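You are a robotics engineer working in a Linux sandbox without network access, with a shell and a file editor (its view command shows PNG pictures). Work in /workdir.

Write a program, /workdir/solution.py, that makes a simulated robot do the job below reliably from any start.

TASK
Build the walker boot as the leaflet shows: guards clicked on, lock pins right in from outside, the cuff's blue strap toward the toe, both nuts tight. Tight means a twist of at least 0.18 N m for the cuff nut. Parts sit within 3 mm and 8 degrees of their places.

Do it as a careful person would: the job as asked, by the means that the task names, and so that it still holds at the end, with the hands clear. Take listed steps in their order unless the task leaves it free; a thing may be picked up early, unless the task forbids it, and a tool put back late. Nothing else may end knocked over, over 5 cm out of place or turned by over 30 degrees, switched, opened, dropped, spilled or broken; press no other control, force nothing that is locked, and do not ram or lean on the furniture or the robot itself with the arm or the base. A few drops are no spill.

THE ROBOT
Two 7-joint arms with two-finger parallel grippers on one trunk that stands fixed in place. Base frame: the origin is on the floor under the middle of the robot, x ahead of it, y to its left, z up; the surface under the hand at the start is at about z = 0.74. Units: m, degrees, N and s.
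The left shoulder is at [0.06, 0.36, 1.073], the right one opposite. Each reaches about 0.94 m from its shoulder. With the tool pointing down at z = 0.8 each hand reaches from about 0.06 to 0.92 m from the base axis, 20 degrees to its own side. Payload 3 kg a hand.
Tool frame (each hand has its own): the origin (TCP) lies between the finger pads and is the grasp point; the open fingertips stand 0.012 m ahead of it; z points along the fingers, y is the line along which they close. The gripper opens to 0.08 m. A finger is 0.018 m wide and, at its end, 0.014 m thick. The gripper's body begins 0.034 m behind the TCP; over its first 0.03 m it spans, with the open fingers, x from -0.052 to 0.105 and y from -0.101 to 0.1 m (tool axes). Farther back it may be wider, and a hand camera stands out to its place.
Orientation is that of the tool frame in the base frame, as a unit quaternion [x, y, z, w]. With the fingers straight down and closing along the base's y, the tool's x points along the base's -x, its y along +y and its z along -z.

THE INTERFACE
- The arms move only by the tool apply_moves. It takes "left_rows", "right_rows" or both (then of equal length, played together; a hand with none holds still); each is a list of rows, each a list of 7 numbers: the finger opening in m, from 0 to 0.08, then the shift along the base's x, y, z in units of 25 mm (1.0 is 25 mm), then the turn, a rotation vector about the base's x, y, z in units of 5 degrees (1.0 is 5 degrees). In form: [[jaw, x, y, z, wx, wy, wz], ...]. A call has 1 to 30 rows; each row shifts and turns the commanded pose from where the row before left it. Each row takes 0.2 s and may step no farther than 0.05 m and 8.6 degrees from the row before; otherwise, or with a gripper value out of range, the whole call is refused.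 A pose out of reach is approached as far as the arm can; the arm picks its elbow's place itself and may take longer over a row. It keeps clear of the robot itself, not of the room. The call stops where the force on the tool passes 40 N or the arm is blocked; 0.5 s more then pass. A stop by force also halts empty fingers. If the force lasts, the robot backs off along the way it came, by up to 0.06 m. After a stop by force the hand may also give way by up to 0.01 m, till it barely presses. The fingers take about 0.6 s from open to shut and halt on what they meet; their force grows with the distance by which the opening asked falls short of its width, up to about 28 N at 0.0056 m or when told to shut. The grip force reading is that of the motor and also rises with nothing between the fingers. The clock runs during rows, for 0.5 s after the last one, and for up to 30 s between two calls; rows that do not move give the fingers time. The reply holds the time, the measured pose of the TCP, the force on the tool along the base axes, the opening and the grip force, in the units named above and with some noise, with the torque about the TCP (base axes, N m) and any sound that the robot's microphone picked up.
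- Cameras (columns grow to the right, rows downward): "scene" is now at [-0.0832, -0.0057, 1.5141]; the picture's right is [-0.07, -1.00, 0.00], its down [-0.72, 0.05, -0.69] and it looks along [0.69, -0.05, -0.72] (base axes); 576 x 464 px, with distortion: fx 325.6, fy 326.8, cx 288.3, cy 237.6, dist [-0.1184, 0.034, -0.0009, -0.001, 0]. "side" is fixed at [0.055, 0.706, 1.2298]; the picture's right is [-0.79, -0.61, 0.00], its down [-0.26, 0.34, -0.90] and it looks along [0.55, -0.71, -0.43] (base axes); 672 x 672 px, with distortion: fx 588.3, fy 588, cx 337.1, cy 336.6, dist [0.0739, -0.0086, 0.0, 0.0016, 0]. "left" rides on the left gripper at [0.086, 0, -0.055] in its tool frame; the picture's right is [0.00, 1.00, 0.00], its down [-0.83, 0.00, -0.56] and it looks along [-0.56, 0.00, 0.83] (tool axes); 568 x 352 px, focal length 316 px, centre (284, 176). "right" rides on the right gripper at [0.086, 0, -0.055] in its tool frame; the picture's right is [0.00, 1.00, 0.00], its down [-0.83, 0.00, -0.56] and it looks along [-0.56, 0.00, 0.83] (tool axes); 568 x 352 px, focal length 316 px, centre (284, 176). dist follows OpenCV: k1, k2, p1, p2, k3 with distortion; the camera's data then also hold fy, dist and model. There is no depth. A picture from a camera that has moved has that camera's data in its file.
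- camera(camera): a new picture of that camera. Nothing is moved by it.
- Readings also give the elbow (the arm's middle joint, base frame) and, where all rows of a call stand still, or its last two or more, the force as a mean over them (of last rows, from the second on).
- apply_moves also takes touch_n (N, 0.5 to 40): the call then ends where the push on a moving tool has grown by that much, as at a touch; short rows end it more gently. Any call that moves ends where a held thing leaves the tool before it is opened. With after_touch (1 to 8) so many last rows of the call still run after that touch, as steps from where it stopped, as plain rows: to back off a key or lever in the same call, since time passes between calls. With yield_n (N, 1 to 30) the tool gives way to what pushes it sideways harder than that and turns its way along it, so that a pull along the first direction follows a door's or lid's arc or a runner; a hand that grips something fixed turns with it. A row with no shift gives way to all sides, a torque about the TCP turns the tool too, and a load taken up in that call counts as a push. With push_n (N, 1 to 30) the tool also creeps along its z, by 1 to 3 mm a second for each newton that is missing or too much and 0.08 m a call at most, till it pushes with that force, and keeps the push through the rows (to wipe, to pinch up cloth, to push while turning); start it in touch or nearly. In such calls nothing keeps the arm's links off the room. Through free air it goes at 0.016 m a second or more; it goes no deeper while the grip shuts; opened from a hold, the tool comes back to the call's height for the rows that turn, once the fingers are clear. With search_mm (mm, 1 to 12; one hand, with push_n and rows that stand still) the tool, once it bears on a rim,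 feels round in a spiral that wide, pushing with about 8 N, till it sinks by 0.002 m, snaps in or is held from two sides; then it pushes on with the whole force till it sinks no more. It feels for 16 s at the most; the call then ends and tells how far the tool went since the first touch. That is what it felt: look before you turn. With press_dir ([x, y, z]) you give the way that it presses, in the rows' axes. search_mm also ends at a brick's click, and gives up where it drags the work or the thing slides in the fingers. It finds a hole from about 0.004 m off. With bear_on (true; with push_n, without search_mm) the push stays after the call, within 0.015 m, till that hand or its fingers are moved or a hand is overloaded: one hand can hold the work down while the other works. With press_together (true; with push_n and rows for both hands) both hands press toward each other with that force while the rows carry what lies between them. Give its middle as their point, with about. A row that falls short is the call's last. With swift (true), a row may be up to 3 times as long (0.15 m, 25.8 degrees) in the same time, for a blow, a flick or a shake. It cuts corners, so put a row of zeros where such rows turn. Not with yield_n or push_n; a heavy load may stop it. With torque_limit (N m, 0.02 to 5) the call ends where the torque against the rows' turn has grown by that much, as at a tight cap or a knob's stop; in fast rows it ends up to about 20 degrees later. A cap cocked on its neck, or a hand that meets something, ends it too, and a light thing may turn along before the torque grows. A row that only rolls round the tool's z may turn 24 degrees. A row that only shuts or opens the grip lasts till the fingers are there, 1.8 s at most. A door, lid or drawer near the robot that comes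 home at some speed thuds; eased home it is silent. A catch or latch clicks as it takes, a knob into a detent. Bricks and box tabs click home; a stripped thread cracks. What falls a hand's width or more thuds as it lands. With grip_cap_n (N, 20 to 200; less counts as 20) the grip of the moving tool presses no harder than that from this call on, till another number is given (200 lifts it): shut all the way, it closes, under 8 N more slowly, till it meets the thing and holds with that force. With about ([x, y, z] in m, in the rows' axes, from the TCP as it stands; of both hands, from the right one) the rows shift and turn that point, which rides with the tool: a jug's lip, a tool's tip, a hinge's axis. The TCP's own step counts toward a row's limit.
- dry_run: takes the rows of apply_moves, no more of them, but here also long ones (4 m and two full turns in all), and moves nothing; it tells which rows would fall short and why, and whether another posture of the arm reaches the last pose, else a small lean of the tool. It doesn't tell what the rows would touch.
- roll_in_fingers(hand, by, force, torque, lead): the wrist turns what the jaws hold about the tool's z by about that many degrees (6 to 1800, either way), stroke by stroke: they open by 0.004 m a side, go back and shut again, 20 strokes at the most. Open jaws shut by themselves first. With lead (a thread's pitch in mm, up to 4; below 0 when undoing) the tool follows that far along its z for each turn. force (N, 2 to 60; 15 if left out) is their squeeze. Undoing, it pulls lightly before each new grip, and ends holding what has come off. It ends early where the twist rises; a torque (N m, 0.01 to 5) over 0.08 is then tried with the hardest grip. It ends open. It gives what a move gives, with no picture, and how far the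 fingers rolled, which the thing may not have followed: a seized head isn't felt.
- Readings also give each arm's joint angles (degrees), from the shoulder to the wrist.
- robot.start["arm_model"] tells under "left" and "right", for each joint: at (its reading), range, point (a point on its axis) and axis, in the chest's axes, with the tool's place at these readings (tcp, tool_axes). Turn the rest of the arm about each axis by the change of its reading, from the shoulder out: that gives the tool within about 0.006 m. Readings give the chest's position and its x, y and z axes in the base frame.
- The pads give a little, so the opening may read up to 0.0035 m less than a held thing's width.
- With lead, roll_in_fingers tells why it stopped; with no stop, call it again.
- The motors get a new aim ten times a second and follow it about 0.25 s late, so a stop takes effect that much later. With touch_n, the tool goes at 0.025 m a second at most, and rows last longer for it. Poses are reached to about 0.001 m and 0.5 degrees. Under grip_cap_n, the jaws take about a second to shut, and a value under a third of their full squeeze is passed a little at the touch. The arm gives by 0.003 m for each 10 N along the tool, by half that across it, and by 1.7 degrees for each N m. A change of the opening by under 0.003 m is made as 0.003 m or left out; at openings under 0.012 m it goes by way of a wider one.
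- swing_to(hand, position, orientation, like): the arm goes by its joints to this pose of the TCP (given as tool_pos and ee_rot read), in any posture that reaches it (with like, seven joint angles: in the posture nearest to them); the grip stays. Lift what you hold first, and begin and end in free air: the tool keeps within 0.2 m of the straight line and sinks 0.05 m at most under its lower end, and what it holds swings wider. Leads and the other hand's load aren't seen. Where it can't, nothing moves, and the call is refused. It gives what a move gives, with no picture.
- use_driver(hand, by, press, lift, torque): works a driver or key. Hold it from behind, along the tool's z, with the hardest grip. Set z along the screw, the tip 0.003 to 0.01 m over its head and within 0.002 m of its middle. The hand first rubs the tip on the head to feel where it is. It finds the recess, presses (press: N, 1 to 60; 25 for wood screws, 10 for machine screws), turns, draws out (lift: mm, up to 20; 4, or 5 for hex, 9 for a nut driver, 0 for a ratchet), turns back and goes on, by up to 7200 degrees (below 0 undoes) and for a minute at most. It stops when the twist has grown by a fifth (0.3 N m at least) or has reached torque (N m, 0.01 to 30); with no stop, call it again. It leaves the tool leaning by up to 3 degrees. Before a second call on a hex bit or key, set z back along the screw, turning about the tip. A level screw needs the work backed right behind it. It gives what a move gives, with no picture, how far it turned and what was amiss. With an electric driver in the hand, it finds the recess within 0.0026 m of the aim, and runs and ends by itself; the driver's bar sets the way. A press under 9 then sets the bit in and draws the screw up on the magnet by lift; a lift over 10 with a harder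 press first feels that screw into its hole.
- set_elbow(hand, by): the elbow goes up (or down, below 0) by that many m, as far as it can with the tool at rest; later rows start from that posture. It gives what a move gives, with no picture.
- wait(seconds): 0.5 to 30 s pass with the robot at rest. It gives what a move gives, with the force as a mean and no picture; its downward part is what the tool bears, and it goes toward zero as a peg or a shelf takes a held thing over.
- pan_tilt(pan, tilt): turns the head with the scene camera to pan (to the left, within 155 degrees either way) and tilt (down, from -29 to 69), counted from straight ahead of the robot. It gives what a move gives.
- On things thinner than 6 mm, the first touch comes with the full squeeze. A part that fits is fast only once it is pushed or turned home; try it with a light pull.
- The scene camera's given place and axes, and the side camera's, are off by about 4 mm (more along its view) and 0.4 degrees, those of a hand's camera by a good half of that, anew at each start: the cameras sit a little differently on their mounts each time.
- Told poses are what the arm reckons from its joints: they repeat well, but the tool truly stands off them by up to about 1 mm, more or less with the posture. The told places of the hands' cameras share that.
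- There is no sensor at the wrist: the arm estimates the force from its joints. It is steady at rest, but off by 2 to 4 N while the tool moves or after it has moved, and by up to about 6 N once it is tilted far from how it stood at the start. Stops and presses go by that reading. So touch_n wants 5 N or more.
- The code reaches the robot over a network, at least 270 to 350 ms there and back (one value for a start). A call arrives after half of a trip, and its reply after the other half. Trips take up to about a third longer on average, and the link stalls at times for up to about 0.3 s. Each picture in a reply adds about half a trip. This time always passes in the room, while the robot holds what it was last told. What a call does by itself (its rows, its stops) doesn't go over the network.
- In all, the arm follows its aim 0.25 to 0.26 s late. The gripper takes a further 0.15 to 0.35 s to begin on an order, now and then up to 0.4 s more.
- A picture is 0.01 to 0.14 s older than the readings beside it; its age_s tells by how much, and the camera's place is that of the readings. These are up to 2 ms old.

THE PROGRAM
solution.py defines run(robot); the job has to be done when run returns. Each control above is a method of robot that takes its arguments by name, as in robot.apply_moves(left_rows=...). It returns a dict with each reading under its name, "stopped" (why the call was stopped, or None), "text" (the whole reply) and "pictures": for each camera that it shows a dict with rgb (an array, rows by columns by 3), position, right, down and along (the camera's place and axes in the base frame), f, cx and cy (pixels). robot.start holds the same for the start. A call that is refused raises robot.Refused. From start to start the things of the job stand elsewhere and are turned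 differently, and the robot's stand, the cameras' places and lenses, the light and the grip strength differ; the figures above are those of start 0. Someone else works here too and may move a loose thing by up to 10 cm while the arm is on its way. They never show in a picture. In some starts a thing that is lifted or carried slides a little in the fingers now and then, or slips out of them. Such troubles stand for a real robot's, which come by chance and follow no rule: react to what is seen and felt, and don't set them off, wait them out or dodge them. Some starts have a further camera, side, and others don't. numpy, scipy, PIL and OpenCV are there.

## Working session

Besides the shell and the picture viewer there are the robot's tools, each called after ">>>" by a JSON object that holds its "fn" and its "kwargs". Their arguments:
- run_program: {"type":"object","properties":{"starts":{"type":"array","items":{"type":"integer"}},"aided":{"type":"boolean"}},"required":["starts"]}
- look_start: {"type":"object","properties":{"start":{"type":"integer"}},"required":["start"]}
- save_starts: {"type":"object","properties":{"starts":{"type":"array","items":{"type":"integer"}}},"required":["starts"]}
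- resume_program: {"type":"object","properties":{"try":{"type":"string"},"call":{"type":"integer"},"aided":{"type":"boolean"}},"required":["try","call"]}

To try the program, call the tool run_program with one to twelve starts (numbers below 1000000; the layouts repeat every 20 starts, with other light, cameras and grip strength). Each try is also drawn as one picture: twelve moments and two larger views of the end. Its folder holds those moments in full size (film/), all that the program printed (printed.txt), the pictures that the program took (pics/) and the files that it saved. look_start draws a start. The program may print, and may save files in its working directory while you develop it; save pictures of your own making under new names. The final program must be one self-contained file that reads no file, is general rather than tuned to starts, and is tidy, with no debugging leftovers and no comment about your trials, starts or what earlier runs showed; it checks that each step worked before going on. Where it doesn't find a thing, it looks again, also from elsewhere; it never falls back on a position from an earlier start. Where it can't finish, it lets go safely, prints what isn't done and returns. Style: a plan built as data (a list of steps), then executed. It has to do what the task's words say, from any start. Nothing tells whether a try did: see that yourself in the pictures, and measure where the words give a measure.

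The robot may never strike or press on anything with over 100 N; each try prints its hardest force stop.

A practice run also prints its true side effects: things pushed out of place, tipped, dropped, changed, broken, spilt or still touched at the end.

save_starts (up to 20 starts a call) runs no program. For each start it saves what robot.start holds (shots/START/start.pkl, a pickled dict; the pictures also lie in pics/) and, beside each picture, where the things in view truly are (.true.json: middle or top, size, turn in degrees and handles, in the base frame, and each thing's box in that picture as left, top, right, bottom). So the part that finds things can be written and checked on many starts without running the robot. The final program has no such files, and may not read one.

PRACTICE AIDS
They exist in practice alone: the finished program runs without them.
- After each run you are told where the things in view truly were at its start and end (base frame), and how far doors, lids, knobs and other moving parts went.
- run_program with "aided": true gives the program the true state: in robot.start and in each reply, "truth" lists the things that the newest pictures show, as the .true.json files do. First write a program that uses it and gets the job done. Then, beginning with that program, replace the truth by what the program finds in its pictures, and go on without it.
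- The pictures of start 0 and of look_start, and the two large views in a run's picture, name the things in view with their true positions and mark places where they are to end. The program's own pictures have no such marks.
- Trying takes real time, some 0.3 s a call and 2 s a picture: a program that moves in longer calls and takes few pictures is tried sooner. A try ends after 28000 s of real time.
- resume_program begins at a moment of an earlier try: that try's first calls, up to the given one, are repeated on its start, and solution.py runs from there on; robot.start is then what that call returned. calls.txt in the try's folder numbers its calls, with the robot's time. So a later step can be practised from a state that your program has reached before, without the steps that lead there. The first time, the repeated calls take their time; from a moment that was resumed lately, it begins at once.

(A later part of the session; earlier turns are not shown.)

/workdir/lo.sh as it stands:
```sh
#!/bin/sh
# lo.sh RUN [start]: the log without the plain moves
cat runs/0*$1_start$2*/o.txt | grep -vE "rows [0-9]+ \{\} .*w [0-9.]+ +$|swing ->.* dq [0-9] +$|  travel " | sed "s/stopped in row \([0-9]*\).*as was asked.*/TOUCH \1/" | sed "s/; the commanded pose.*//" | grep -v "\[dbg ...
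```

```bash
cd /workdir; cat src/d_vision.py src/e_arm.py src/f_hand.py
```

```text
# ---------------------------------------------------------------- seeing

COLOURS = {  # against the table's white: log(red / green), log(blue / green), their tolerance, and the range of green
    "grey": (0.0, 0.02, 0.15, 0, 9), "dark": (0.0, 0.02, 0.22, 0, 0.75), "wood": (0.22, -0.34, 0.16, 0, 9),
    "blue": (-0.45, 0.48, 0.3, 0, 9), "green": (-0.48, -0.5, 0.27, 0, 9), "yellow": (0.17, -0.9, 0.3, 0, 9),
    "red": (1.1, 0.0, 0.5, 0, 9), "paper": (0.03, -0.04, 0.1, 0.75, 9), "ink": (0.0, 0.0, 0.5, 0, 0.75)}


def sample(image, uv, method=cv2.INTER_LINEAR):
    return cv2.remap(image, uv[..., 0].astype(np.float32), uv[..., 1].astype(np.float32), method)


def white_of(rgb):
    """The colour of the table in a picture that shows much of it."""
    pixels = cv2.resize(rgb, None, fx=0.25, fy=0.25, interpolation=cv2.INTER_AREA).reshape(-1, 3) + 1.0
    pixels = pixels[pixels.min(1) > np.percentile(pixels.min(1), 50)]
    tint = np.log(pixels[:, [0, 2]] / pixels[:, 1:2])
    crowd = (np.abs(tint[::8, None] - tint[None]).max(2) < 0.02).sum(1)
    return np.median(pixels[np.abs(tint - tint[::8][crowd.argmax()]).max(1) < 0.03], 0)


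def camera_pose(picture):
    return frame(np.array(picture["position"]) * 1000, picture["down"], picture["along"])


class View:
    """A picture and its camera; `hands` are the shapes and poses of the hands in front of it."""

    def __init__(self, picture, white=None):
        rgb, self.f = picture["rgb"], picture["f"]
        self.centre = np.array([picture["cx"], picture["cy"]]) - 0.5
        if "dist" in picture:
            lens = np.array([[self.f, 0, self.centre[0]], [0, picture["fy"], self.centre[1]], [0, 0, 1]])
            rgb = cv2.undistort(rgb, lens, np.array(picture["dist"]), None, lens * [[1] * 3, [1, self.f / picture["fy"], 1], [1] * 3])
        self.told = self.pose = camera_pose(picture)
        self.white = white_of(rgb) if white is None else white
        self.image = cv2.GaussianBlur(np.sqrt(rgb.astype(np.float32) * 128), (0, 0), 0.55)
        self.size = np.array(rgb.shape[1::-1])
        self.hands = []
        self.rgb = rgb
        self._likeness = {}

    def pixels(self, local):
        return self.f * local[..., :2] / np.maximum(local[..., 2:], 1.0) + self.centre

    def footprint(self, level):
        """Where the picture's corners lie on a level plane, as far as 2 m away."""
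        corners = np.array([[0, 0], [1, 0], [0, 1], [1, 1]]) * self.size
        rays = unit(np.column_stack([(corners - self.centre) / self.f, np.ones(4)])) @ self.pose[:3, :3].T
        drop = self.pose[2, 3] - level
        return self.pose[:2, 3] + rays[:, :2] * drop / np.maximum(-rays[:, 2:], drop / 2000)

    def shows(self, points, camera, blockers, border=2):
        """Which of these points lie in the picture with nothing in front of them."""
        local = apply(inv(camera), points)
        uv = self.pixels(local)
        ok = (local[:, 2] > 30) & (uv > border).all(1) & (uv < self.size - 1 - border).all(1)
        for shape, T in self.hands + blockers:
            back = inv(T)
            ok[ok] = ~shape.hides(apply(back, points[ok]), apply(back, camera[:3, 3]))
        return ok

    def free_of(self, solids):
        """A picture that is 0 where the solids show and 1 elsewhere."""
        free = np.ones(self.size[::-1], np.uint8)
        for shape, T in solids + self.hands:
            for prism in shape.prisms:
                M = inv(self.pose) @ T @ prism.frame
                rims = [apply(M, np.insert(prism.outline, 2, z, 1)) for z in (prism.low, prism.high)]
                if min(rim[:, 2].min() for rim in rims) > 5:
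                    low, high = (self.pixels(rim).round().astype(np.int32) for rim in rims)
                    for polygon in (low, high, *np.stack([low, high, np.roll(high, 1, 0), np.roll(low, 1, 0)], 1)):
                        cv2.fillPoly(free, [polygon], 0)
        return cv2.erode(free, np.ones((3, 3))).astype(np.float32)

    def likeness(self, colour):
        """For each pixel, how well it has that colour, from 0 to 1."""
        if colour not in self._likeness:
            rgb = (cv2.GaussianBlur(self.rgb.astype(np.float32), (0, 0), 0.8) + 6) / (self.white + 6).astype(np.float32)
            a, b, tolerance, low, high = COLOURS[colour]
            off = np.hypot(np.log(rgb[..., 0] / rgb[..., 1]) - a, np.log(rgb[..., 2] / rgb[..., 1]) - b)
            bright = np.clip(0.5 + 5 * np.minimum(rgb[..., 1] - (low or -1), high - rgb[..., 1]), 0, 1)
            like = np.clip(2 - 1.3 * off / tolerance, 0, 1) * bright
            self._likeness[colour] = like.astype(np.float32)
        return self._likeness[colour]

    def edges_near(self, shape, T, camera, blockers, reach):
        """Looks across each visible edge point of a shape for the picture's edge.

        Gives the points, the edge's normal in the picture, the pixel found and a weight (0 for none).
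        """
        M = inv(camera) @ T
        i = shape.seen_from(inv(M)[:3, 3])
        i = i[self.shows(apply(T, shape.points[i]), camera, blockers)]
        local = apply(M, shape.points[i])
        uv = self.pixels(local)
        along = self.pixels(local + shape.tangents[i] @ M[:3, :3].T) - uv
        keep = np.linalg.norm(along, axis=1) > 0.2 * self.f / local[:, 2]
        i, uv, along = i[keep], uv[keep], unit(along[keep])
        normal = along[:, ::-1] * [1, -1]
        if not len(i):
            return shape.points[i], normal, uv, np.zeros(0)
        steps = np.arange(-reach - 1, reach + 1.01, 0.5)
        line = uv[:, None] + normal[:, None] * steps[None, :, None]
        lines = [sample(self.image, line + side * along[:, None], cv2.INTER_CUBIC) for side in (-1.2, 0, 1.2)]
        mean = sum(lines) / 3
        slope = np.linalg.norm(mean[:, 2:] - mean[:, :-2], axis=2)
        skew = np.linalg.norm(lines[2] - lines[0], axis=2)[:, 2:-2] / 2.4
        inside = ((line > 1) & (line < self.size - 2)).all(2)[:, 2:-2]
        top = slope[:, 1:-1]
        peak = (top >= slope[:, :-2]) & (top > slope[:, 2:]) & (top > 2.5) & (skew < 0.5 * top) & inside
        merit = peak * np.sqrt(np.minimum(top, 30)) * np.exp(-0.5 * (steps[2:-2] / (0.8 * reach)) ** 2)
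        row, j = np.arange(len(i)), merit.argmax(1)
        a, b, c = slope[row, j], slope[row, j + 1], slope[row, j + 2]
        offset = steps[j + 2] + np.clip(0.25 * (a - c) / np.minimum(a - 2 * b + c, -1e-6), -0.5, 0.5)
        return shape.points[i], normal, uv + normal * offset[:, None], peak[row, j] * np.clip(b / 12, 0, 1)


@dataclass(eq=False)
class Slack:
    """The freedom of a pose in a fit: a shift and a turn about `pivot`, each likely within its sigma."""
    sigma: tuple
    pivot: np.ndarray = field(default_factory=pose)
    value: np.ndarray = field(default_factory=lambda: np.zeros(6))

    def motion(self):
        return self.pivot @ twist(self.value) @ inv(self.pivot)


@dataclass(eq=False)
class Match:
    """A shape being fitted to pictures, and how many of its edge points each picture should show and does show."""
    shape: Shape
    guess: np.ndarray
    slack: Slack
    tally: dict = field(default_factory=dict)

    @classmethod
    def free(cls, shape, guess, sigma):
        return cls(shape, guess, Slack(sigma, shift(*apply(guess, shape.middle))))

    def share(self, *views):
        due, found = np.sum([self.tally[view] for view in views or self.tally], 0)
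        return float(found / (due + 5))

    @property
    def pose(self):
        return self.slack.motion() @ self.guess


def fit(matches, views, blockers=(), reaches=(6, 4, 3, 2, 2), cameras=None):
    """Moves the matches, and the cameras that have a slack, till the shapes' edges lie on the pictures' edges."""
    cameras = cameras or {}
    slacks = list(dict.fromkeys([m.slack for m in matches] + list(cameras.values())))
    columns = {s: slice(6 * k, 6 * k + 6) for k, s in enumerate(slacks)}
    firmness = 1 / np.concatenate([s.sigma for s in slacks]) ** 2
    for reach in reaches:
        slopes, misses, weights, owners = [], [], [], []
        for view in views:
            camera = view.pose @ cameras[view].motion() if view in cameras else view.pose
            for m in matches:
                others = list(blockers) + [(o.shape, o.pose) for o in matches if o is not m]
                points, normal, found, weight = view.edges_near(m.shape, m.pose, camera, others, reach)
                world = apply(m.pose, points)
                local = apply(inv(camera), world)
                pull = view.f / local[:, 2:] * np.column_stack([normal, -(normal * local[:, :2]).sum(1) / local[:, 2]])
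                J = np.zeros((len(points), len(firmness)))
                pivot = m.slack.pivot
                turned = pull @ camera[:3, :3].T @ pivot[:3, :3]
                arm = apply(inv(pivot), world) - m.slack.value[:3]
                J[:, columns[m.slack]] = np.hstack([turned, np.radians(np.cross(arm, turned))])
                if view in cameras:
                    J[:, columns[cameras[view]]] = -np.hstack([pull, np.radians(np.cross(local, pull))])
                slopes.append(J)
                misses.append(((view.pixels(local) - found) * normal).sum(1))
                weights.append(weight)
                owners.append((m, view))
        J, miss, weight = np.vstack(slopes), np.concatenate(misses), np.concatenate(weights)
        value, step = np.concatenate([s.value for s in slacks]), np.zeros(len(firmness))
        for width in np.linspace(reach, max(0.7, reach / 3), 6):
            w = weight / (1 + ((miss + J @ step) / width) ** 2) ** 2
            step = -np.linalg.solve(J.T @ (J * w[:, None]) + np.diag(firmness), J.T @ (w * miss) + firmness * value)
        for s in slacks:
            s.value = s.value + step[columns[s]]
    hit = (weight > 0) & (np.abs(miss + J @ step) < 0.9)
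    for (m, view), hits in zip(owners, np.split(hit, np.cumsum([len(w) for w in weights]))):
        m.tally[view] = len(hits), int(hits.sum())


def colour_share(shape, T, views, blockers=()):
    """How much of a shape's visible faces have their colour in the pictures (the worst colour counts half)."""
    found = {}
    for view in views:
        i = shape.faces_seen_from(apply(inv(T), view.pose[:3, 3]))
        i = i[view.shows(apply(T, shape.skin[i]), view.pose, list(blockers))]
        for colour in set(shape.skin_colour[i]):
            uv = view.pixels(apply(inv(view.pose) @ T, shape.skin[i[shape.skin_colour[i] == colour]]))
            found.setdefault(colour, []).extend(sample(view.likeness(colour), uv[None])[0])
    if not found:
        return 0.0
    vivid = [np.mean(v) for colour, v in found.items() if colour not in ("grey", "dark") and len(v) > 5]
    overall = np.mean(np.concatenate(list(found.values())))
    return float((overall + min(vivid + [overall])) / 2)


def search(shape, rest, view, area, yaws, keep, known):
    """The likeliest poses of a shape that lies as `rest` does, anywhere in `area` (x0, x1, y0, y1).

    The picture is redrawn from above at the heights of the shape's edges, and the
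    shape's outline and colours are slid over it at each yaw.
    """
    cell = float(np.clip(shape.radius / 28, 1.3, 4.0))
    pad = int(shape.radius / cell) + 2
    xs, ys = (np.arange(lo - pad * cell, hi + pad * cell, cell) for lo, hi in (area[:2], area[2:]))
    rest = shift(*-apply(rest, shape.middle)[:2]) @ rest
    eye = apply(inv(rest), [0, 0, rest[2, 3] + 2000])
    edge = shape.seen_from(eye)
    edge = edge[np.abs(shape.tangents[edge] @ rest[2, :3]) < 0.6]
    edge = edge[np.linspace(0, len(edge) - 1, 90).astype(int)]
    face = shape.faces_seen_from(eye)
    groups = [face[shape.skin_colour[face] == colour] for colour in sorted(set(shape.skin_colour[face]))]
    face = np.concatenate([group[np.linspace(0, len(group) - 1, 36 // len(groups)).astype(int)] for group in groups])
    points = apply(rest, np.vstack([shape.points[edge], shape.skin[face]]))
    directions = shape.tangents[edge] @ rest[:3, :3].T
    slant = np.degrees(np.arctan2(directions[:, 1], directions[:, 0])) + 90
    top = points[:, 2].max()
    levels = top - np.round((top - points[:, 2]) / 6) * 6
    free = view.free_of(known)
    layers = {}

    def layer(level, kind):
        if level not in layers:
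            to_camera = inv(view.pose).astype(np.float32)
            local = xs[:, None, None] * to_camera[:3, 0] + ys[:, None] * to_camera[:3, 1] + apply(to_camera, level * Z)
            uv = view.pixels(local)
            image = cv2.GaussianBlur(sample(view.image, uv), (0, 0), 0.7)
            gx, gy = cv2.Sobel(image, -1, 0, 1) / 8, cv2.Sobel(image, -1, 1, 0) / 8
            a, b = (gx * gx - gy * gy).sum(2), 2 * (gx * gy).sum(2)
            size = np.hypot(a, b) + 1e-6
            inside = cv2.erode(sample(free, uv), np.ones((3, 3)))
            strength = inside * size / (size + 16)
            layers[level] = {"uv": uv, "inside": inside, "a": a / size, "b": b / size, "strength": strength}
        maps = layers[level]
        if kind not in maps:
            if isinstance(kind, str):
                maps[kind] = sample(view.likeness(kind), maps["uv"]) * maps["inside"] * np.float32(0.4 / len(face))
            else:
                twice = np.radians(kind * 30.0)
                agree = np.maximum(0, maps["a"] * float(np.cos(twice)) + maps["b"] * float(np.sin(twice))) ** 2
                near = cv2.dilate(agree * maps["strength"], np.ones((3, 3)))
                maps[kind] = cv2.GaussianBlur(near, (0, 0), 0.8) * np.float32(0.6 / len(edge))
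        return maps[kind]

    nx, ny = len(xs) - 2 * pad, len(ys) - 2 * pad
    peaks = []
    for yaw in yaws:
        offsets = pad + np.round(apply(turn(Z, yaw), points)[:, :2] / cell).astype(int)
        kinds = [*(np.round((slant + yaw) / 15).astype(int) % 12), *shape.skin_colour[face]]
        score = np.zeros((nx, ny), np.float32)
        for (i, j), level, kind in zip(offsets, levels, kinds):
            score += layer(level, kind)[i:i + nx, j:j + ny]
        i, j = np.nonzero((score >= cv2.dilate(score, np.ones((9, 9)))) & (score > 0.4))
        peaks += [(score[i[k], j[k]], xs[i[k] + pad], ys[j[k] + pad], yaw) for k in np.argsort(-score[i, j])[:keep]]
    best = []
    for peak in sorted(peaks, reverse=True):
        if len(best) < keep and all(np.hypot(peak[1] - b[1], peak[2] - b[2]) > 8 * cell or abs(wrap(peak[3] - b[3])) > 25
                                    for b in best):
            best.append(peak)
    return [(float(score), shift(x, y) @ turn(Z, yaw) @ rest) for score, x, y, yaw in best]


# ---------------------------------------------------------------- the arms' joints

class Arm:
    """Kinematics of one arm; every method takes many postures at once."""
    REST = np.array([0.0, 0.0, 0.0, 120.0, 0.0, 60.0, -45.0])
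    STIFF = np.array([0.2, 0.5, 1.5, 0.0, 0.3, 0.2, 0.02])

    def __init__(self, model, chest):
        self.at, self.range = np.array(model["at"]), np.array(model["range"])
        self.points = apply(chest, np.array(model["point"]) * 1000)
        self.axes = unit(np.array(model["axis"]) @ chest[:3, :3].T)
        self.tool = chest @ frame(np.array(model["tcp"]) * 1000, *model["tool_axes"][1:])

    def forward(self, q):
        """The tool's poses, and a point and the axis of each joint."""
        T = np.tile(np.eye(4), (len(q), 1, 1))
        points, axes = np.zeros((len(q), 7, 3)), np.zeros((len(q), 7, 3))
        for j, (point, axis) in enumerate(zip(self.points, self.axes)):
            points[:, j], axes[:, j] = T[:, :3, :3] @ point + T[:, :3, 3], T[:, :3, :3] @ axis
            a = np.radians(q[:, j] - self.at[j])[:, None, None]
            K = np.cross(np.eye(3), axis)
            step = np.tile(np.eye(4), (len(q), 1, 1))
            step[:, :3, :3] += np.sin(a) * K + (1 - np.cos(a)) * (K @ K)
            step[:, :3, 3] = point - step[:, :3, :3] @ point
            T = T @ step
        return T @ self.tool, points, axes

    def strain(self, q):
        """How awkward postures are, and the slope of that."""
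        low = np.maximum(0, 1 - (q - self.range[:, 0]) / 30)
        high = np.maximum(0, 1 - (self.range[:, 1] - q) / 30)
        off = (q - self.REST) / 60
        value = (self.STIFF * off ** 2 + 3 * (low ** 2 + high ** 2)).sum(1)
        return value, 2 * self.STIFF * off / 60 + 6 * (high - low) / 30

    def solve(self, targets, seeds=None, rounds=50):
        """Easy postures for the tool poses and their strain, which is infinite out of reach."""
        targets = np.asarray(targets)
        if seeds is None:
            tries = [self.solve(targets, self.REST + [0, 0, 0, 0, 0, 0, roll], rounds) for roll in (-90, 90)]
            better = tries[0][1] <= tries[1][1]
            return np.where(better[:, None], tries[0][0], tries[1][0]), np.minimum(tries[0][1], tries[1][1])
        q = np.array(np.broadcast_to(seeds, (len(targets), 7)))
        for k in range(rounds + 1):
            T, points, axes = self.forward(q)
            miss = np.hstack([(targets[:, :3, 3] - T[:, :3, 3]) / 300,
                              Rotation.from_matrix(targets[:, :3, :3] @ T[:, :3, :3].transpose(0, 2, 1)).as_rotvec()])
            if k == rounds:
                break
            J = np.concatenate([np.cross(axes, T[:, None, :3, 3] - points) / 300, axes], 2).transpose(0, 2, 1)
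            back = J.transpose(0, 2, 1) @ np.linalg.inv(J @ J.transpose(0, 2, 1) + 0.002 * np.eye(6))
            ease = -np.radians(150 * self.strain(q)[1])[..., None] * (k < rounds - 6)
            step = np.degrees(back @ (miss[..., None] - J @ ease) + ease)[..., 0]
            step /= np.maximum(1, np.abs(step).max(1, keepdims=True) / 20)
            q = np.clip(q + step, self.range[:, 0] + 5, self.range[:, 1] - 5)
        reached = (np.linalg.norm(miss, axis=1) < 0.004) & (q[:, 3] > 42)
        return q, np.where(reached, self.strain(q)[0], np.inf)


# ---------------------------------------------------------------- the hands

DOWN = turn(Y, 180)  # fingers down, camera toward the robot
HAND_BOXES = np.array([  # opposite corners in the tool frame; the last two are the camera's rod and the camera
    [[-23, -103, -60], [23, 103, -34]], [[-32, -103, -110], [32, 103, -60]], [[-53, -17, -82], [-20, 17, -45]],
    [[-50, -50, -290], [50, 50, -107]], [[-75, -75, -152], [0, 75, -110]],
    [[25, -8, -102], [80, 8, -62]], [[72, -17, -85], [111, 17, -48]]], float)
HAND_CORNERS = np.array([np.where(high, box[1], box[0]) for box in HAND_BOXES for high in np.ndindex(2, 2, 2)])
TIP, PAD = 12.0, 9.0  # how far a fingertip stands ahead of the tool's origin, and half its width


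def hand_gaps(tool, opening, cloud):
    """How far the fingers, and the rest of the hand, keep from the points and the table."""
    p = apply(inv(tool), cloud)
    p = p[(np.abs(p - [20, 0, -140]) < [140, 150, 200]).all(1)]
    outside = np.maximum(0, np.maximum(HAND_BOXES[:, 0] - p[:, None], p[:, None] - HAND_BOXES[:, 1]))
    body = min(np.sqrt((outside ** 2).sum(2).min(initial=2500)), apply(tool, HAND_CORNERS)[:, 2].min() - TABLE)
    x, y, z = np.abs(p[:, 0]), np.abs(p[:, 1]) - opening / 2, p[:, 2]
    faces = [x - np.interp(z, [-34, -6], [11, PAD]), y - np.interp(z, [-24, -6], [26, 14.4]), -y, z - TIP, -34 - z]
    return np.max(faces, 0).min(initial=50), body


@cache
def hand_shape(opening, whole):
    """The fingers, or the whole hand, as something that hides things from a camera."""
    profile = np.array([[-1, TIP + 1.5], [-1, -36], [28, -36], [28, -23], [16, -4], [16, TIP + 1.5]])
    fingers = [Prism(profile + [opening / 2, 0], -PAD - 2, PAD + 2, "", turn(Z, a) @ ALONG_X) for a in (0, 180)]
    boxes = [Prism(rectangle(*box.mean(0)[:2], *(box[1] - box[0])[:2]), *box[:, 2]) for box in HAND_BOXES]
    return Shape(fingers + (boxes if whole else []), 6)


class Hand:
    """One arm with its gripper and camera. `aim` is the pose it was last told to take."""

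    def __init__(self, robot, name, side):
        self.robot, self.name, self.side = robot, name, side
        start = robot.start
        chest = frame(np.array(start["chest position"]) * 1000, *start["chest axes"][1:])
        self.arm = Arm(start["arm_model"][name], chest)
        self.read(start)
        self.aim, self.jaw = self.pose, 80.0
        self.told_mount = inv(self.pose) @ camera_pose(start["pictures"][name])
        self.mount_error, self.white = pose(), None
        self.load, self.hold = None, None  # the part it holds, and that part's pose in the tool frame

    def read(self, reply):
        rotation = Rotation.from_quat(reply[f"{self.name}_ee_rot"]).as_matrix()
        self.pose = pose(rotation, np.array(reply[f"{self.name}_tool_pos"]) * 1000)
        self.joints = np.array(reply[f"{self.name}_joint angles"])
        self.width = reply[f"{self.name}_grip_width"] * 1000
        self.force = np.array(reply.get(f"{self.name}_mean force", reply[f"{self.name}_force"]))
        self.reply = reply

    def rows(self, poses):
        rows = []
        for last, T in zip([self.aim, *poses], poses):
            spin = Rotation.from_matrix(T[:3, :3] @ last[:3, :3].T).as_rotvec(degrees=True)
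            rows.append([float(v) for v in (self.jaw / 1000, *(T - last)[:3, 3] / 25, *spin / 5)])
        return rows

    def follow(self, poses, **options):
        """Goes through the poses; tells why it stopped early, if it did."""
        for k in range(0, len(poses), 30):
            part = poses[k:k + 30]
            self.read(self.robot.apply_moves(**{f"{self.name}_rows": self.rows(part)}, **options))
            self.aim = part[-1]
            log(f"   {self.name} rows {len(part)} {options} -> {self.pose[:3, 3].round(1)} off {(self.pose - self.aim)[:3, 3].round(1)} F {self.force} w {self.width:.1f} {self.reply['stopped'] or ''} {sounds(self.reply)}")  #DBG
            distance, angle = gap(self.aim, self.pose)
            if self.reply["stopped"] or "push_n" in options or distance > 6 or angle > 4:
                self.aim = self.pose if angle > 1 else pose(self.aim[:3, :3], self.pose[:3, 3])
                return self.reply["stopped"] or "it ended off its aim"
        return None

    def move(self, target, step=20.0, **options):
        return self.follow(line(self.aim, target, step, 5), **options)

    def go(self, target, step=20.0):
        """A straight move through free air."""
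        stop = self.move(target, step)
        if stop:
            raise Trouble(f"the {self.name} hand was stopped: {stop}")

    def swing(self, target, joints):
        quaternion = Rotation.from_matrix(target[:3, :3]).as_quat()
        self.read(self.robot.swing_to(hand=self.name, position=list(target[:3, 3] / 1000),
                                      orientation=list(quaternion), like=[float(q) for q in joints]))
        self.aim = target
        log(f"   {self.name} swing -> {self.pose[:3, 3].round(1)} q {self.joints.round()} dq {np.abs(self.joints - joints).max():.0f} {self.reply['stopped'] or ''} {sounds(self.reply)}")  #DBG

    def set_jaw(self, opening):
        self.jaw = float(np.clip(opening, 0, 80))
        self.follow([self.aim] * 4)

    def sight(self, point, distance, yaw, lean=0.0, roll=0.0):
        """The tool pose from which the camera has the point in clear view at that distance."""
        tool = turn(Z, yaw) @ DOWN @ turn(X, roll) @ turn(Y, lean)
        return shift(*(point - apply(tool @ self.told_mount, distance * unit([0, -0.08, 1])))) @ tool

    def look(self):
        view = View(self.robot.camera(camera=self.name)["pictures"][self.name], self.white)
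        view.pose = view.told @ self.mount_error
        self.pose = view.told @ inv(self.told_mount)
        view.hands = [(hand_shape(round(self.width), False), self.pose)]
        return view
```

```bash
cd /workdir; cat src/g_parts.py src/h_bench.py
```

```text
# ---------------------------------------------------------------- the parts

@dataclass(eq=False)
class Grip:
    """A way to hold a part: the tool's pose in the part's frame."""
    pose: np.ndarray
    width: float
    cost: float = 0.0
    spare: float = 12.0  # how much wider the fingers open to come around it


@dataclass(eq=False)
class Kind:
    name: str
    shape: Shape
    grips: list = ()
    twins: list = (pose(),)  # turns that leave it as it was
    rest: np.ndarray = field(default_factory=pose)  # how it lies on its board
    yaws: tuple = tuple(range(0, 360, 6))


@dataclass(eq=False)
class Part:
    kind: Kind
    pose: np.ndarray
    seat: np.ndarray = None  # its pose in the sole's frame, once it is on the boot


def pinches(tip, closing, width, tilts=(0, -12, 12, -24, 24), cost=0.0, spare=12.0):
    """Grips from above, with the camera on either side, whose fingertips reach down to `tip`."""
    grips = []
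    for tilt in tilts:
        for sign in SIDES:
            tool = frame((0, 0, 0), sign * np.asarray(closing), -Z) @ turn(Y, tilt)
            tool[:3, 3] = tip - TIP * tool[:3, 2] + Z * PAD * abs(tool[2, 0])
            grips.append(Grip(tool, width, cost + abs(tilt) / 12, spare))
    return grips


def wall_pinches(inner, outer, height, angles, **options):
    """Grips on a round wall; `angles` gives each place's angle and cost."""
    return [grip for angle, cost in angles for out in [turn(Z, angle)[:3, 0]]
            for grip in pinches(out * (inner + outer) / 2 + Z * height, out, outer - inner, cost=cost, **options)]


def bar_grips():
    return [Grip(frame((3, 0, 116), Y, -X) @ turn(Y, tilt), 31.8, abs(abs(tilt) - 42) / 15)
            for tilt in (-30, -36, -42, -48, 30, 36, 42, 48)] + [
            Grip(frame((3, 0, 116), -Y, -X) @ turn(Y, tilt), 31.8, abs(abs(tilt) - 42) / 15)
            for tilt in (-30, -36, -42, -48, 30, 36, 42, 48)]


def pin_grips():
    grips = []
    for tilt in (0, 15, 25, 35, 45):
        for sign in SIDES:
            tool = frame((0, 0, 0), sign * Y, turn(Y, -tilt)[:3, :3] @ -Z)
            reach = np.abs(tool[:3, [0, 2]]) @ [PAD, TIP]
            tool[:3, 3] = -1.5 - reach[0], 0, reach[2] - 7.5
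            grips.append(Grip(tool, 18.0, abs(tilt - 25) / 15))
    return grips


HALF_TURN = [pose(), turn(Z, 180)]
SOLE = Kind("sole", sole_shape())
BOARD_KIND = Kind("board", board_shape(), yaws=tuple(range(0, 90, 3)))
LEAFLET = Kind("leaflet", leaflet_shape(), yaws=tuple(range(-130, -50, 3)))
LONG_WEDGE = Kind("long wedge", wedge_shape("blue", -36.8, -61.8, True), pinches((0, -50, 1), X, 56))
MIDDLE_WEDGE = Kind("middle wedge", wedge_shape("green", -27.9, -47, True), pinches((0, -8, 6.3), X, 56, (0,)))
SHORT_WEDGE = Kind("short wedge", wedge_shape("yellow", -23.9, -42, False), pinches((0, -6, 2.5), X, 56))
CUSHION = Kind("cushion", cushion_shape(), pinches((0, 0, 2), X, 56), HALF_TURN, yaws=tuple(range(0, 180, 6)))
HEEL_GUARD = Kind("heel guard", guard_shape(51.9, 18, 39.9, 1), wall_pinches(39.8, 51.9, 34, [(90, 0)], tilts=(0,)))
TOE_GUARD = Kind("toe guard", guard_shape(57.9, 11.8, 25.9, -1), wall_pinches(45.8, 57.9, 13, [(270, 0)]))
UPRIGHT = Kind("upright", upright_shape(), bar_grips(), HALF_TURN, shift(z=16) @ turn(Y, -90))
PIN = Kind("lock pin", pin_shape(), pin_grips(), [turn(X, a) for a in range(-30, 31, 5)], shift(z=9))
CUFF = Kind("cuff", cuff_shape(), wall_pinches(42, 49.9, 24, [(90, 0), (60, 0.5), (120, 0.5)])
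            + wall_pinches(44, 49.9, 16, [(270, 0.3), (245, 0.8), (295, 0.8)]))
NUT = Kind("nut", nut_shape(), [g for a in range(0, 180, 30) for g in pinches((0, 0, 6), turn(Z, a)[:3, 0], 25, (0,))],
           [turn(Z, a) for a in range(0, 360, 30)], yaws=(0,))
REST = Kind("upright's rest", Shape([Prism(rectangle(-10, 0, 12, 52), z - 7, z + 7, "wood") for z in (22, 137)]))
STOCK = [(LONG_WEDGE, 1, -1), (MIDDLE_WEDGE, 1, -1), (SHORT_WEDGE, 1, -1), (CUSHION, 1, -1), (HEEL_GUARD, 1, -1),
         (TOE_GUARD, 1, -1), (CUFF, 1, 1), (UPRIGHT, 2, 1), (NUT, 2, 1), (PIN, 2, 1)]


# ---------------------------------------------------------------- the workbench

STANDING = (10, 10, 0.01, 0.001, 0.001, 10)  # how far the pose of a thing on the table may be off
FLAT = (10, 10, 0.1, 0.02, 0.02, 10)
HELD = (0.5, 0.1, 0.5, 0.2, 1, 0.2)
LYING = (10, 10, 3, 3, 3, 10)  # likewise a part that may lie partly on a board
CAMERA = (0.4, 0.4, 0.4, 0.06, 0.06, 0.06)  # likewise a hand's camera, once its mount is known
MOUNT = (3, 3, 3, 0.4, 0.4, 0.4)
SOLE_SIGHTS = ((330, 0, -8), (260, -45, 0), (290, -90, 5), (290, -10, 22, -8), (260, 25, 5, 20), (190, -10, -5))
BOARD_SIGHTS = (((20, 0, 0), 420, 0, 18), ((-20, 30, 0), 420, 0, 5, -20), ((40, 30, 0), 420, 0, 10, 20))
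AREA = (280, 880, -720, 720)  # where things are looked for


class Bench:
    """What is known of the things on the table, and how the hands move among them."""

    def __init__(self, robot):
        self.robot = robot
        self.left, self.right = self.hands = Hand(robot, "left", 1), Hand(robot, "right", -1)
        self.sole, self.parts, self.boards, self.rests = None, [], [], []

    def other(self, hand):
        return self.right if hand is self.left else self.left

    def pose_of(self, part):
        for hand in self.hands:
            if hand.load is part:
                return hand.pose @ hand.hold
        return part.pose if part.seat is None else self.sole.pose @ part.seat

    def solids(self, *without):
        return [(p.kind.shape, self.pose_of(p)) for p in self.parts if p not in without]

    def cloud(self, *without):
        solids = self.solids(*without) + [(p.kind.shape, p.pose) for p in self.boards + self.rests]
        return np.vstack([np.zeros((0, 3))] + [apply(T, shape.cloud) for shape, T in solids])

    def boot(self):
        return [self.sole] + [p for p in self.parts if p.seat is not None]

    # ---- moving

    def travel(self, hand, target, joints=None):
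        """Takes a hand up, across at the lowest free height, and down to the target."""
        arm, other = hand.arm, self.other(hand)
        if joints is None:
            (joints,), (strain,) = arm.solve([target])
            if np.isinf(strain):
                raise Trouble(f"a pose is out of the {hand.name} hand's reach")
        cloud = np.vstack([self.cloud(hand.load), apply(other.pose, hand_shape(round(other.width), True).skin)])
        tree = cKDTree(cloud)
        carried = apply(hand.hold, hand.load.kind.shape.cloud[::5]) if hand.load else np.zeros((1, 3))
        count = 2 + int(max(gap(hand.aim, target)[0] / 25, np.abs(joints - hand.joints).max() / 5))
        shares = np.linspace(0, 1, count)[:, None]
        postures = hand.joints + (joints - hand.joints) * shares
        across = arm.forward(postures)[0]
        across[0], across[-1] = hand.aim, target
        across[:, :3, 3] = hand.aim[:3, 3] + (target - hand.aim)[:3, 3] * shares

        def free(T):
            points = apply(T, carried)
            return min(*hand_gaps(T, hand.width, cloud), tree.query(points)[0].min(), points[:, 2].min() - TABLE) > 20

        for height in np.arange(TABLE + 40, TABLE + 420, 15):
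            across[:, 2, 3] = np.maximum(across[:, 2, 3], height)
            if all(free(T) for T in across):
                break
        else:
            raise Trouble(f"the {hand.name} hand finds no free way")
        path = []
        for T in across:
            path += line(path[-1] if path else hand.aim, T, 30, 6)
        log(f"  travel {hand.name} h {height - TABLE:.0f} rows {len(path)} to {target[:3, 3].round()}")  #DBG
        stop = hand.follow(path)
        if stop:
            raise Trouble(f"the {hand.name} hand was stopped: {stop}")
        hand.swing(across[-1], arm.solve(across[-1:], joints)[0][0])
        if gap(hand.aim, target)[0] > 0.1:
            hand.go(target, 25)

    def park(self, hand):
        self.travel(hand, shift(380, hand.side * 430, TABLE + 330) @ DOWN)

    def view_from(self, hand, point, distance, yaw, lean, roll=0.0):
        """A picture of the point, or None if the hand can't get there. Angles are mirrored for the right hand."""
        target = hand.sight(point, distance, hand.side * yaw, lean, hand.side * roll)
        (joints,), (strain,) = hand.arm.solve([target])
        if strain > 3 or min(hand_gaps(target, 80, self.cloud(hand.load))) < 30:
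            return None
        self.travel(hand, target, joints)
        return hand.look()

    def watch(self, hand, tools):
        """Brings the other hand's camera to where it best sees what `hand` holds in the first of these poses."""
        other, shape = self.other(hand), hand.load.kind.shape
        body, T = hand_shape(round(hand.width), True), tools[0] @ hand.hold
        point = apply(T, shape.middle)
        point[2] = (point[2] + apply(tools[-1] @ hand.hold, shape.points)[:, 2].min()) / 2
        cloud = np.vstack([self.cloud()] + [apply(tool, body.skin[::3]) for tool in tools])
        sights = [other.sight(point, distance, other.side * yaw, lean)
                  for distance in (240, 300, 370) for yaw in (0, -25, -50, -75, -100) for lean in (0, -15, -30)]
        best = 0.0, None, None
        for sight, joints, strain in zip(sights, *other.arm.solve(sights)):
            if strain < 2 and other.side * (sight[1, 3] - tools[0][1, 3]) > 0 and min(hand_gaps(sight, other.width, cloud)) > 35:
                eye = (sight @ other.told_mount)[:3, 3]
                seen = apply(T, shape.points[shape.seen_from(apply(inv(T), eye))])
                for blocker, U in self.solids(hand.load) + [(body, tools[0])]:
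                    seen = seen[~blocker.hides(apply(inv(U), seen), apply(inv(U), eye))]
                baseline = np.linalg.norm(np.cross(unit(eye - point), unit((tools[0] @ hand.told_mount)[:3, 3] - point)))
                worth = len(seen) * baseline / np.linalg.norm(eye - point) / (1 + strain)
                best = max(best, (worth, sight, joints), key=lambda b: b[0])
        if best[1] is not None:
            self.travel(other, *best[1:])
        return best[1] is not None

    def look(self, hand):
        view, other = hand.look(), self.other(hand)
        view.hands.append((hand_shape(round(other.width), True), other.pose))
        return view

    def scene(self):
        return View(self.robot.camera(camera="scene")["pictures"]["scene"])

    # ---- finding things

    def spot(self, kind, view, views, area=AREA, level=TABLE + BOARD, sigma=LYING):
        """The best mark and pose of a new thing of this kind: searched for in one view, then fitted to all."""
        shape, known = kind.shape, self.solids()
        corners = view.footprint(level)
        area = np.clip(np.column_stack([corners.min(0), corners.max(0)]), *np.reshape(area, (2, 2)).T[..., None])
        best = 0.0, None
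        if (area[:, 1] - area[:, 0]).min() > 20:
            for score, T in search(shape, raised(kind.rest, level), view, area.ravel(), kind.yaws, 3, known):
                match = Match.free(shape, T, sigma)
                fit([match], views, known, (4, 3, 2, 2))
                mark = match.share() * np.sqrt(colour_share(shape, match.pose, views, known))
                log(f"     {kind.name} search {score:.2f} share {match.share():.2f} mark {mark:.2f} {fmt(match.pose)}")  #DBG
                best = max(best, (mark, match.pose), key=lambda b: b[0])
        return best

    def refit(self, part, views, sigma=LYING, reaches=(7, 5, 3, 2, 2)):
        match = Match.free(part.kind.shape, part.pose, sigma)
        fit([match], views, self.solids(part), reaches, {view: Slack(CAMERA) for view in views})
        return match

    def survey(self):
        """Finds the large things, measures how the cameras sit on the hands, and then finds the parts."""
        for hand in self.hands:
            self.park(hand)
        scene = self.scene()
        self.sole = Part(SOLE, self.spot(SOLE, scene, [scene], level=TABLE, sigma=STANDING)[1])
        self.parts.append(self.sole)
        for hand in self.hands:
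            area = (*AREA[:2], *sorted((self.sole.pose[1, 3] + hand.side * 130, hand.side * 700)))
            self.boards.append(Part(BOARD_KIND, self.spot(BOARD_KIND, scene, [scene], area, TABLE, STANDING)[1]))
        leaflet = Part(LEAFLET, self.spot(LEAFLET, scene, [scene], (550, 1150, -400, 400), TABLE, STANDING)[1])
        self.parts.append(leaflet)
        near, wide = {}, {}
        for hand, board in zip(self.hands, self.boards):
            near[hand] = [v for s in SOLE_SIGHTS if (v := self.view_from(hand, apply(self.sole.pose, BED * Z), *s))]
            wide[hand] = [v for offset, *s in BOARD_SIGHTS
                          if (v := self.view_from(hand, board.pose[:3, 3] + np.multiply(offset, (1, hand.side, 1)), *s))]
            hand.white = np.median([view.white for view in near[hand] + wide[hand]], 0)
            for view in near[hand] + wide[hand]:
                view.white = hand.white
            self.park(hand)
        self.calibrate({hand: near[hand] + wide[hand] for hand in self.hands})
        for hand, board in zip(self.hands, self.boards):
            board.pose = self.refit(board, wide[hand], FLAT, (12, 8, 4, 2)).pose
        for kind, count, hand in STOCK:
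            hand = self.left if hand > 0 else self.right
            x, y = self.boards[self.hands.index(hand)].pose[:2, 3]
            for _ in range(count):
                for view in wide[hand]:
                    mark, T = self.spot(kind, view, wide[hand], (x - 220, x + 250, y - 240, y + 240))
                    if mark > 0.5:
                        self.parts.append(Part(kind, T))
                        break
        self.rests = [Part(REST, p.pose @ (turn(Z, 180) if p.pose[2, 0] < 0 else pose())) for p in self.parts if p.kind is UPRIGHT]
        for p in self.parts: log(p.kind.name, fmt(p.pose), apply(p.pose, p.kind.shape.middle).round(1))  #DBG
        show('survey', [scene] + wide[self.left][:1] + wide[self.right][:1], self.solids() + [(p.kind.shape, p.pose) for p in self.rests + self.boards])  #DBG

    def calibrate(self, views):
        """Fits the sole and both cameras' mounts to pictures from several sides."""
        mounts = {hand: Slack(MOUNT) for hand in self.hands}
        cameras = {view: mounts[hand] for hand in self.hands for view in views[hand]}
        match = Match.free(SOLE.shape, self.sole.pose, FLAT)
        fit([match], list(cameras), [], (14, 10, 6, 4, 3, 2, 2), cameras)
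        self.sole.pose = match.pose
        for hand in self.hands:
            hand.mount_error = mounts[hand].motion()
            log('mount', hand.name, mounts[hand].value, [round(match.share(v), 2) for v in views[hand]])  #DBG
            for view in views[hand]:
                view.pose = view.told @ hand.mount_error

    def confirm(self, part, views):
        """Corrects a loose part's pose from close pictures."""
        match = self.refit(part, views)
        log(f"  confirm {part.kind.name} {[round(match.share(v), 2) for v in views]} {fmt(match.pose)} moved {np.round(gap(part.pose, match.pose), 1)}")  #DBG
        if match.share(views[-1]) < 0.4:
            show('lost', views[-1:], [(part.kind.shape, match.pose)])  #DBG
            raise Trouble(f"the {part.kind.name} is not where it was")
        part.pose = match.pose

    def measure(self, hand, views, tag=''):
        """Fits the boot, and the part in the hand, to the pictures."""
        slack = Slack(FLAT, shift(*apply(self.sole.pose, (0, 40, BED))))
        boot = [Match(p.kind.shape, self.pose_of(p), slack) for p in self.boot()]
        held = Match(hand.load.kind.shape, self.pose_of(hand.load), Slack(HELD, hand.pose))
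        cameras = {view: Slack(CAMERA) for view in views[1:]}
        fit(boot + [held], views, [], (4, 3, 2, 2), cameras)
        log(f"  measure boot {[[m.tally[v] for v in views] for m in boot[:1]]} {slack.value} held {[held.tally[v] for v in views]} {held.slack.value} cam {[c.value for c in cameras.values()]}")  #DBG
        show(tag, views, [(m.shape, m.pose) for m in [held] + boot], cameras)  #DBG
        self.sole.pose, hand.hold = boot[0].pose, inv(hand.pose) @ held.pose
```

```bash
cd /workdir; cat src/i_build.py m3.py; cat mkcore.sh
```

```text
# ---------------------------------------------------------------- picking and placing

@dataclass(eq=False)
class Choice:
    """Who takes which part how, and the pose in which it is to arrive."""
    cost: float
    hand: Hand
    part: Part
    grip: Grip
    twin: np.ndarray
    pick_joints: np.ndarray
    place_joints: np.ndarray


class Builder(Bench):

    def choose(self, parts, goal, entry, hands=None):
        """The easiest free way to bring one of the parts to the goal, which it enters from `entry`."""
        kind = parts[0].kind
        ways = [(grip, twin) for grip in kind.grips for twin in kind.twins]
        choices = []
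        for hand in hands or self.hands:
            places, place_strain = hand.arm.solve([goal @ twin @ grip.pose for grip, twin in ways])
            for part in parts:
                picks, pick_strain = hand.arm.solve([part.pose @ grip.pose for grip in kind.grips])
                for k, (grip, twin) in enumerate(ways):
                    g = k // len(kind.twins)
                    cost = grip.cost + pick_strain[g] + place_strain[k]
                    if cost < 8:
                        choices.append(Choice(cost, hand, part, grip, twin, picks[g], places[k]))
        best, penalties = None, {}
        clouds = {part: self.cloud(part) for part in parts}
        for c in sorted(choices, key=lambda c: c.cost):
            if best and c.cost > best.cost:
                break
            cloud, grip = clouds[c.part], c.grip
            if (c.part, grip) not in penalties:
                pick = c.part.pose @ grip.pose
                own = hand_gaps(pick, 0, apply(c.part.pose, kind.shape.cloud))[1]
                penalties[c.part, grip] = crowding([backed(pick, d) for d in (0, 15, 40, 100)] + [raised(pick, 40)],
                                                   grip.width + grip.spare, cloud) + (np.inf if own < 2 else 0)
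            c.cost += penalties[c.part, grip]
            if np.isfinite(c.cost):
                place = goal @ c.twin @ grip.pose
                way = [shift(*entry * s) @ place for s in (0, 0.33, 0.67, 1)]
                way += [raised(way[-1], h) for h in (30, 60, 100)] + [backed(place, d) for d in (20, 45)]
                c.cost += crowding(way, grip.width + 2, cloud)
            if np.isfinite(c.cost) and (best is None or c.cost < best.cost):
                best = c
        if best: log(f"  choose {kind.name}: {best.hand.name} grip {kind.grips.index(best.grip)} twin {untwist(best.twin)[3:]} cost {best.cost:.2f} of {len(choices)} q {best.pick_joints.round()} {best.place_joints.round()}")  #DBG
        return best

    def pick(self, choice):
        hand, part, grip = choice.hand, choice.part, choice.grip
        hand.jaw = 80.0
        self.travel(hand, backed(part.pose @ grip.pose, 100) @ shift(y=25), choice.pick_joints)
        views = [hand.look()]
        self.confirm(part, views)
        hand.go(backed(part.pose @ grip.pose, 40))
        views.append(hand.look())
        self.confirm(part, views)
        show('pick', views[-1:], [(part.kind.shape, part.pose)])  #DBG
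        hand.set_jaw(grip.width + grip.spare)
        target = part.pose @ grip.pose
        hand.go(backed(target, 20))
        hand.move(target, 4, touch_n=12)
        hand.set_jaw(0)
        if not grip.width - (12 if part.kind is CUSHION else 5) < hand.width < grip.width + 3:
            raise Trouble(f"the {part.kind.name} was not gripped")
        hand.load, hand.hold, hand.grip = part, inv(grip.pose), grip
        hand.go(raised(hand.aim, 30), 8)

    def tool_for(self, hand, seat):
        return self.sole.pose @ seat @ inv(hand.hold)

    def short_of(self, hand, seat):
        """How the held part stands from its seat, in the sole's frame."""
        return (inv(self.sole.pose) @ hand.pose @ hand.hold - seat)[:3, 3]

    def feel_in(self, hand, seat, way, rim, preload=3.0):
        """Brings the held part to bear on the rim that lies `rim` short of its seat, and circles till it sinks in."""
        def short():
            log('   short', self.short_of(hand, seat))  #DBG
            return self.short_of(hand, seat) @ way
        across = frame((0, 0, 0), Y, way)[:3, :2]
        hand.go(self.tool_for(hand, shift(*way * (rim + 4)) @ seat), 8)
        inside = shift(*way * (rim - preload)) @ seat
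        hand.move(self.tool_for(hand, inside), 1.2, touch_n=20)
        for radius in (0.6, 1.1, 1.6, 2.1, 2.6):
            if short() < rim - preload + 1.5:
                return True
            offsets = circle(0, 0, radius, int(6 + 6 * radius)) @ across.T
            hand.follow([self.tool_for(hand, shift(*offset) @ inside) for offset in (*offsets, offsets[0])])
        return short() < rim - preload + 1.5

    def release(self, hand, seat, spare=5.0):
        part = hand.load
        hand.set_jaw(max(hand.width, hand.grip.width) + spare)
        hand.load, part.seat = None, seat
        hand.go(backed(hand.aim, 15), 5)
        hand.go(backed(hand.aim, 30))

    def inspect(self, hand, part, views):
        """How a part on the boot stands from its seat."""
        slack = Slack(FLAT, shift(*apply(self.sole.pose, (0, 40, BED))))
        boot = [Match(p.kind.shape, self.pose_of(p), slack) for p in self.boot() if p is not part]
        match = Match.free(part.kind.shape, self.pose_of(part), (3, 3, 3, 3, 3, 3))
        cameras = {view: Slack(CAMERA) for view in views}
        fit(boot + [match], views, [], (8, 5, 3, 2, 2), cameras)
        self.sole.pose = boot[0].pose
        off = untwist(inv(self.pose_of(part)) @ match.pose)
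        log(f"  inspect {part.kind.name} off {off} share {match.share():.2f} sole {boot[0].share():.2f} {slack.value}")  #DBG
        show('inspect', views, [(m.shape, m.pose) for m in [match] + boot], cameras)  #DBG
        return off


def crowding(tools, opening, cloud):
    """A penalty for how close a hand comes to things in these poses; infinite if it would touch."""
    fingers, body = np.min([hand_gaps(tool, opening, cloud) for tool in tools], 0)
    return np.inf if fingers < -1 or body < 4 else max(0.0, 18 - body) / 10


def run(robot):
    robot = Spy(robot)
    b = restore(robot, '/workdir/runs/012_start0/state_0.pkl')
    for k, (kind, seat, press) in enumerate(((LONG_WEDGE, shift(0, 94, 28), 0), (CUSHION, shift(0, -49, 28), 0), (MIDDLE_WEDGE, shift(0, 94, 39), 0), (SHORT_WEDGE, shift(0, 94, 50), 0),
                       (HEEL_GUARD, shift(0, 90, 28), 25), (TOE_GUARD, shift(0, -82, 28), 25))):
        checkpoint(b, k)
        log('==', kind.name)
        c = b.choose([p for p in b.parts if p.kind is kind], b.sole.pose @ seat, 30 * Z)
        hand = c.hand; seat = seat @ c.twin; other = b.other(hand)
        b.pick(c)
        b.travel(hand, raised(b.tool_for(hand, seat), 35), c.place_joints)
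        w = b.watch(hand, [hand.aim, b.tool_for(hand, seat)])
        b.measure(hand, [b.look(hand)] + [b.look(other)] * w, 'hover')
        log('  in', b.feel_in(hand, seat, Z, 8 if press else 3.5, 3.5))
        if press:
            for k in range(12):
                hand.move(raised(hand.aim, -1.5)); log('  short', b.short_of(hand, seat), hand.force)
                if abs(hand.force[2]) > 27: break
            hand.move(raised(hand.pose, 0.5))
        b.release(hand, seat, 3)
        hand.jaw = 80; hand.go(backed(hand.aim, 40))
        b.inspect(hand, c.part, [b.look(hand)] + [b.look(other)] * w)
    b.park(hand); b.park(other)
    checkpoint(b, 6)
#!/bin/sh
cd /workdir
cat src/a_*.py dev_head.py src/[b-z]_*.py > core.py
```

View /workdir/start0/pics/000_scene.png

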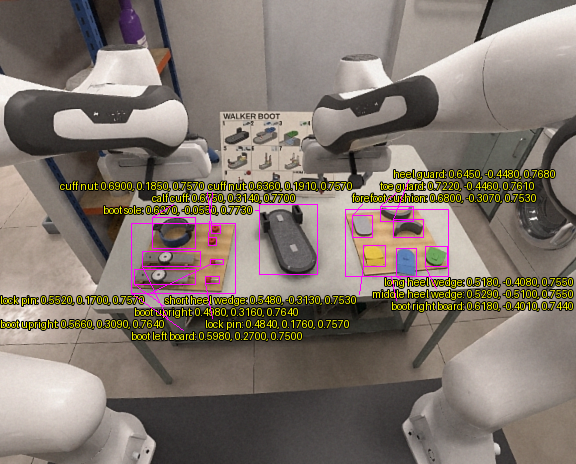

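```bash
cd /workdir; ls runs; ls v pics; W=230 sh lo.sh 15 | tail -50; ls runs/015_start0 runs/015_start0/dbg
```

```text
002_start14
003_start14
004_start14
005_start0
006_start14
007_start14
008_start0
009_start10
009_start13
009_start14
009_start17
009_start3
009_start4
009_start7
009_start9
010_start0
011_start0
012_start0
013_start0
014_start0
015_start0
pics:

v:
a.png
b.png
## checkpoint 0 call 61 sim 0 real 0 in calls 0
== long wedge
  choose long wedge: right grip 0 twin [0. 0. 0.] cost 1.58 of 8 q [ -4.  22.  -0. 148.   6.  10.   6.] [27. 47.  1. 93. -1. 40. 13.]
  confirm long wedge [0.84] (532.7,-412.6,747.9) yaw -106.1 tilt 0.3 moved [0.5 0.9]
  confirm long wedge [0.84, 0.79] (532.8,-412.6,748.0) yaw -106.1 tilt 0.1 moved [0.1 0.2]
   right rows 6 {'touch_n': 12} -> [ 485.1 -398.9  761.4] off [ 0.3 -0.1  0.3] F [ 0.5 -1.7 -1.8] w 68.0  
  measure boot [[(225, 207), (689, 554)]] [-0.29 -0.02  0.07 -0.   -0.    0.04] held [(102, 60), (236, 175)] [ 1.23 -0.03 -0.48  0.16 -0.18 -0.07] cam [array([-0.67,  0.35,  0.23, -0.  , -0.11, -0.05])]
   right rows 7 {'touch_n': 20} -> [669.7 -42.9 783.2] off [-0.3  0.3  2.3] F [-2.8 -2.6  4.2] w 55.3  
   short [-0.43 -0.13  2.74]
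   short [ 0.64 -0.    1.44]
  in True
  inspect long wedge off [ 0.36 -0.72  0.65 -0.25 -0.39  0.19] share 0.81 sole 0.87 [ 2.   -0.1  -0.02 -0.01 -0.    0.  ]
## checkpoint 1 call 87 sim 162 real 50 in calls 48
== cushion
  choose cushion: right grip 1 twin [  0.   0. 180.] cost 0.76 of 20 q [  5.  41.   0. 108.  -2.  31.   4.] [ 28.  35.   2. 115.  -2.  29.  16.]
  confirm cushion [0.91] (680.5,-307.0,748.5) yaw 91.9 tilt 0.5 moved [0.5 1.5]
  confirm cushion [0.88, 0.9] (680.5,-307.0,748.5) yaw 91.7 tilt 0.5 moved [0.  0.3]
   right rows 5 {'touch_n': 12} -> [ 679.6 -307.3  762.5] off [-0.8 -0.3  0. ] F [ 2.2 -0.7 -1. ] w 68.0  
   left swing -> [525.2 143.8 970.1] q [ 10.  -2.  12. 141.  51.  32. -95.] dq 10  
  measure boot [[(197, 170), (755, 645)]] [-0.47 -0.16 -0.05 -0.   -0.01 -0.1 ] held [(94, 19), (117, 52)] [-0.18 -0.01 -0.3  -0.04 -0.27  0.02] cam [array([-0.71, -0.53, -0.18,  0.11, -0.13, -0.06])]
   right rows 7 {'touch_n': 20} -> [580.3 -67.3 782.6] off [-0.   0.4  0.6] F [ 1.8 -2.4  0.9] w 55.1  
   short [-0.38  0.14  0.58]
  in True
  inspect cushion off [-0.11 -0.27  0.62  0.01  0.34 -0.09] share 0.86 sole 0.87 [ 0.54 -0.06  0.02 -0.   -0.01  0.05]
## checkpoint 2 call 111 sim 200 real 90 in calls 88
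== middle wedge
  choose middle wedge: right grip 0 twin [0. 0. 0.] cost 0.73 of 2 q [ -16.   27.   -1.  135.    3.   19. -163.] [26. 52.  1. 80. -1. 48. 12.]
  confirm middle wedge [0.81] (523.7,-504.6,746.6) yaw 54.0 tilt 2.5 moved [2.8 1.4]
  confirm middle wedge [0.84, 0.74] (523.9,-505.0,748.0) yaw 53.1 tilt 1.7 moved [1.4 2.6]
   right rows 5 {'touch_n': 12} -> [ 530.6 -509.1  766.4] off [-0.   0.3  0.1] F [ 1.4 -3.4 -2.2] w 68.0  
   right rows 30 {} -> [ 543.5 -474.4  854.9] off [-131.8 -346.    -0.1] F [-0.5 -0.2 -1.7] w 2.3 stopped in row 5 (right hand): the held thing left the tool
runs/015_start0:
calls.txt
dbg
film
film.png
o.txt
pics
printed.txt
solution.py
state_0.pkl
state_1.pkl
state_2.pkl

runs/015_start0/dbg:
000.jpg
001.jpg
002.jpg
003.jpg
004.jpg
005.jpg
006.jpg
007.jpg
008.jpg
009.jpg
010.jpg
```

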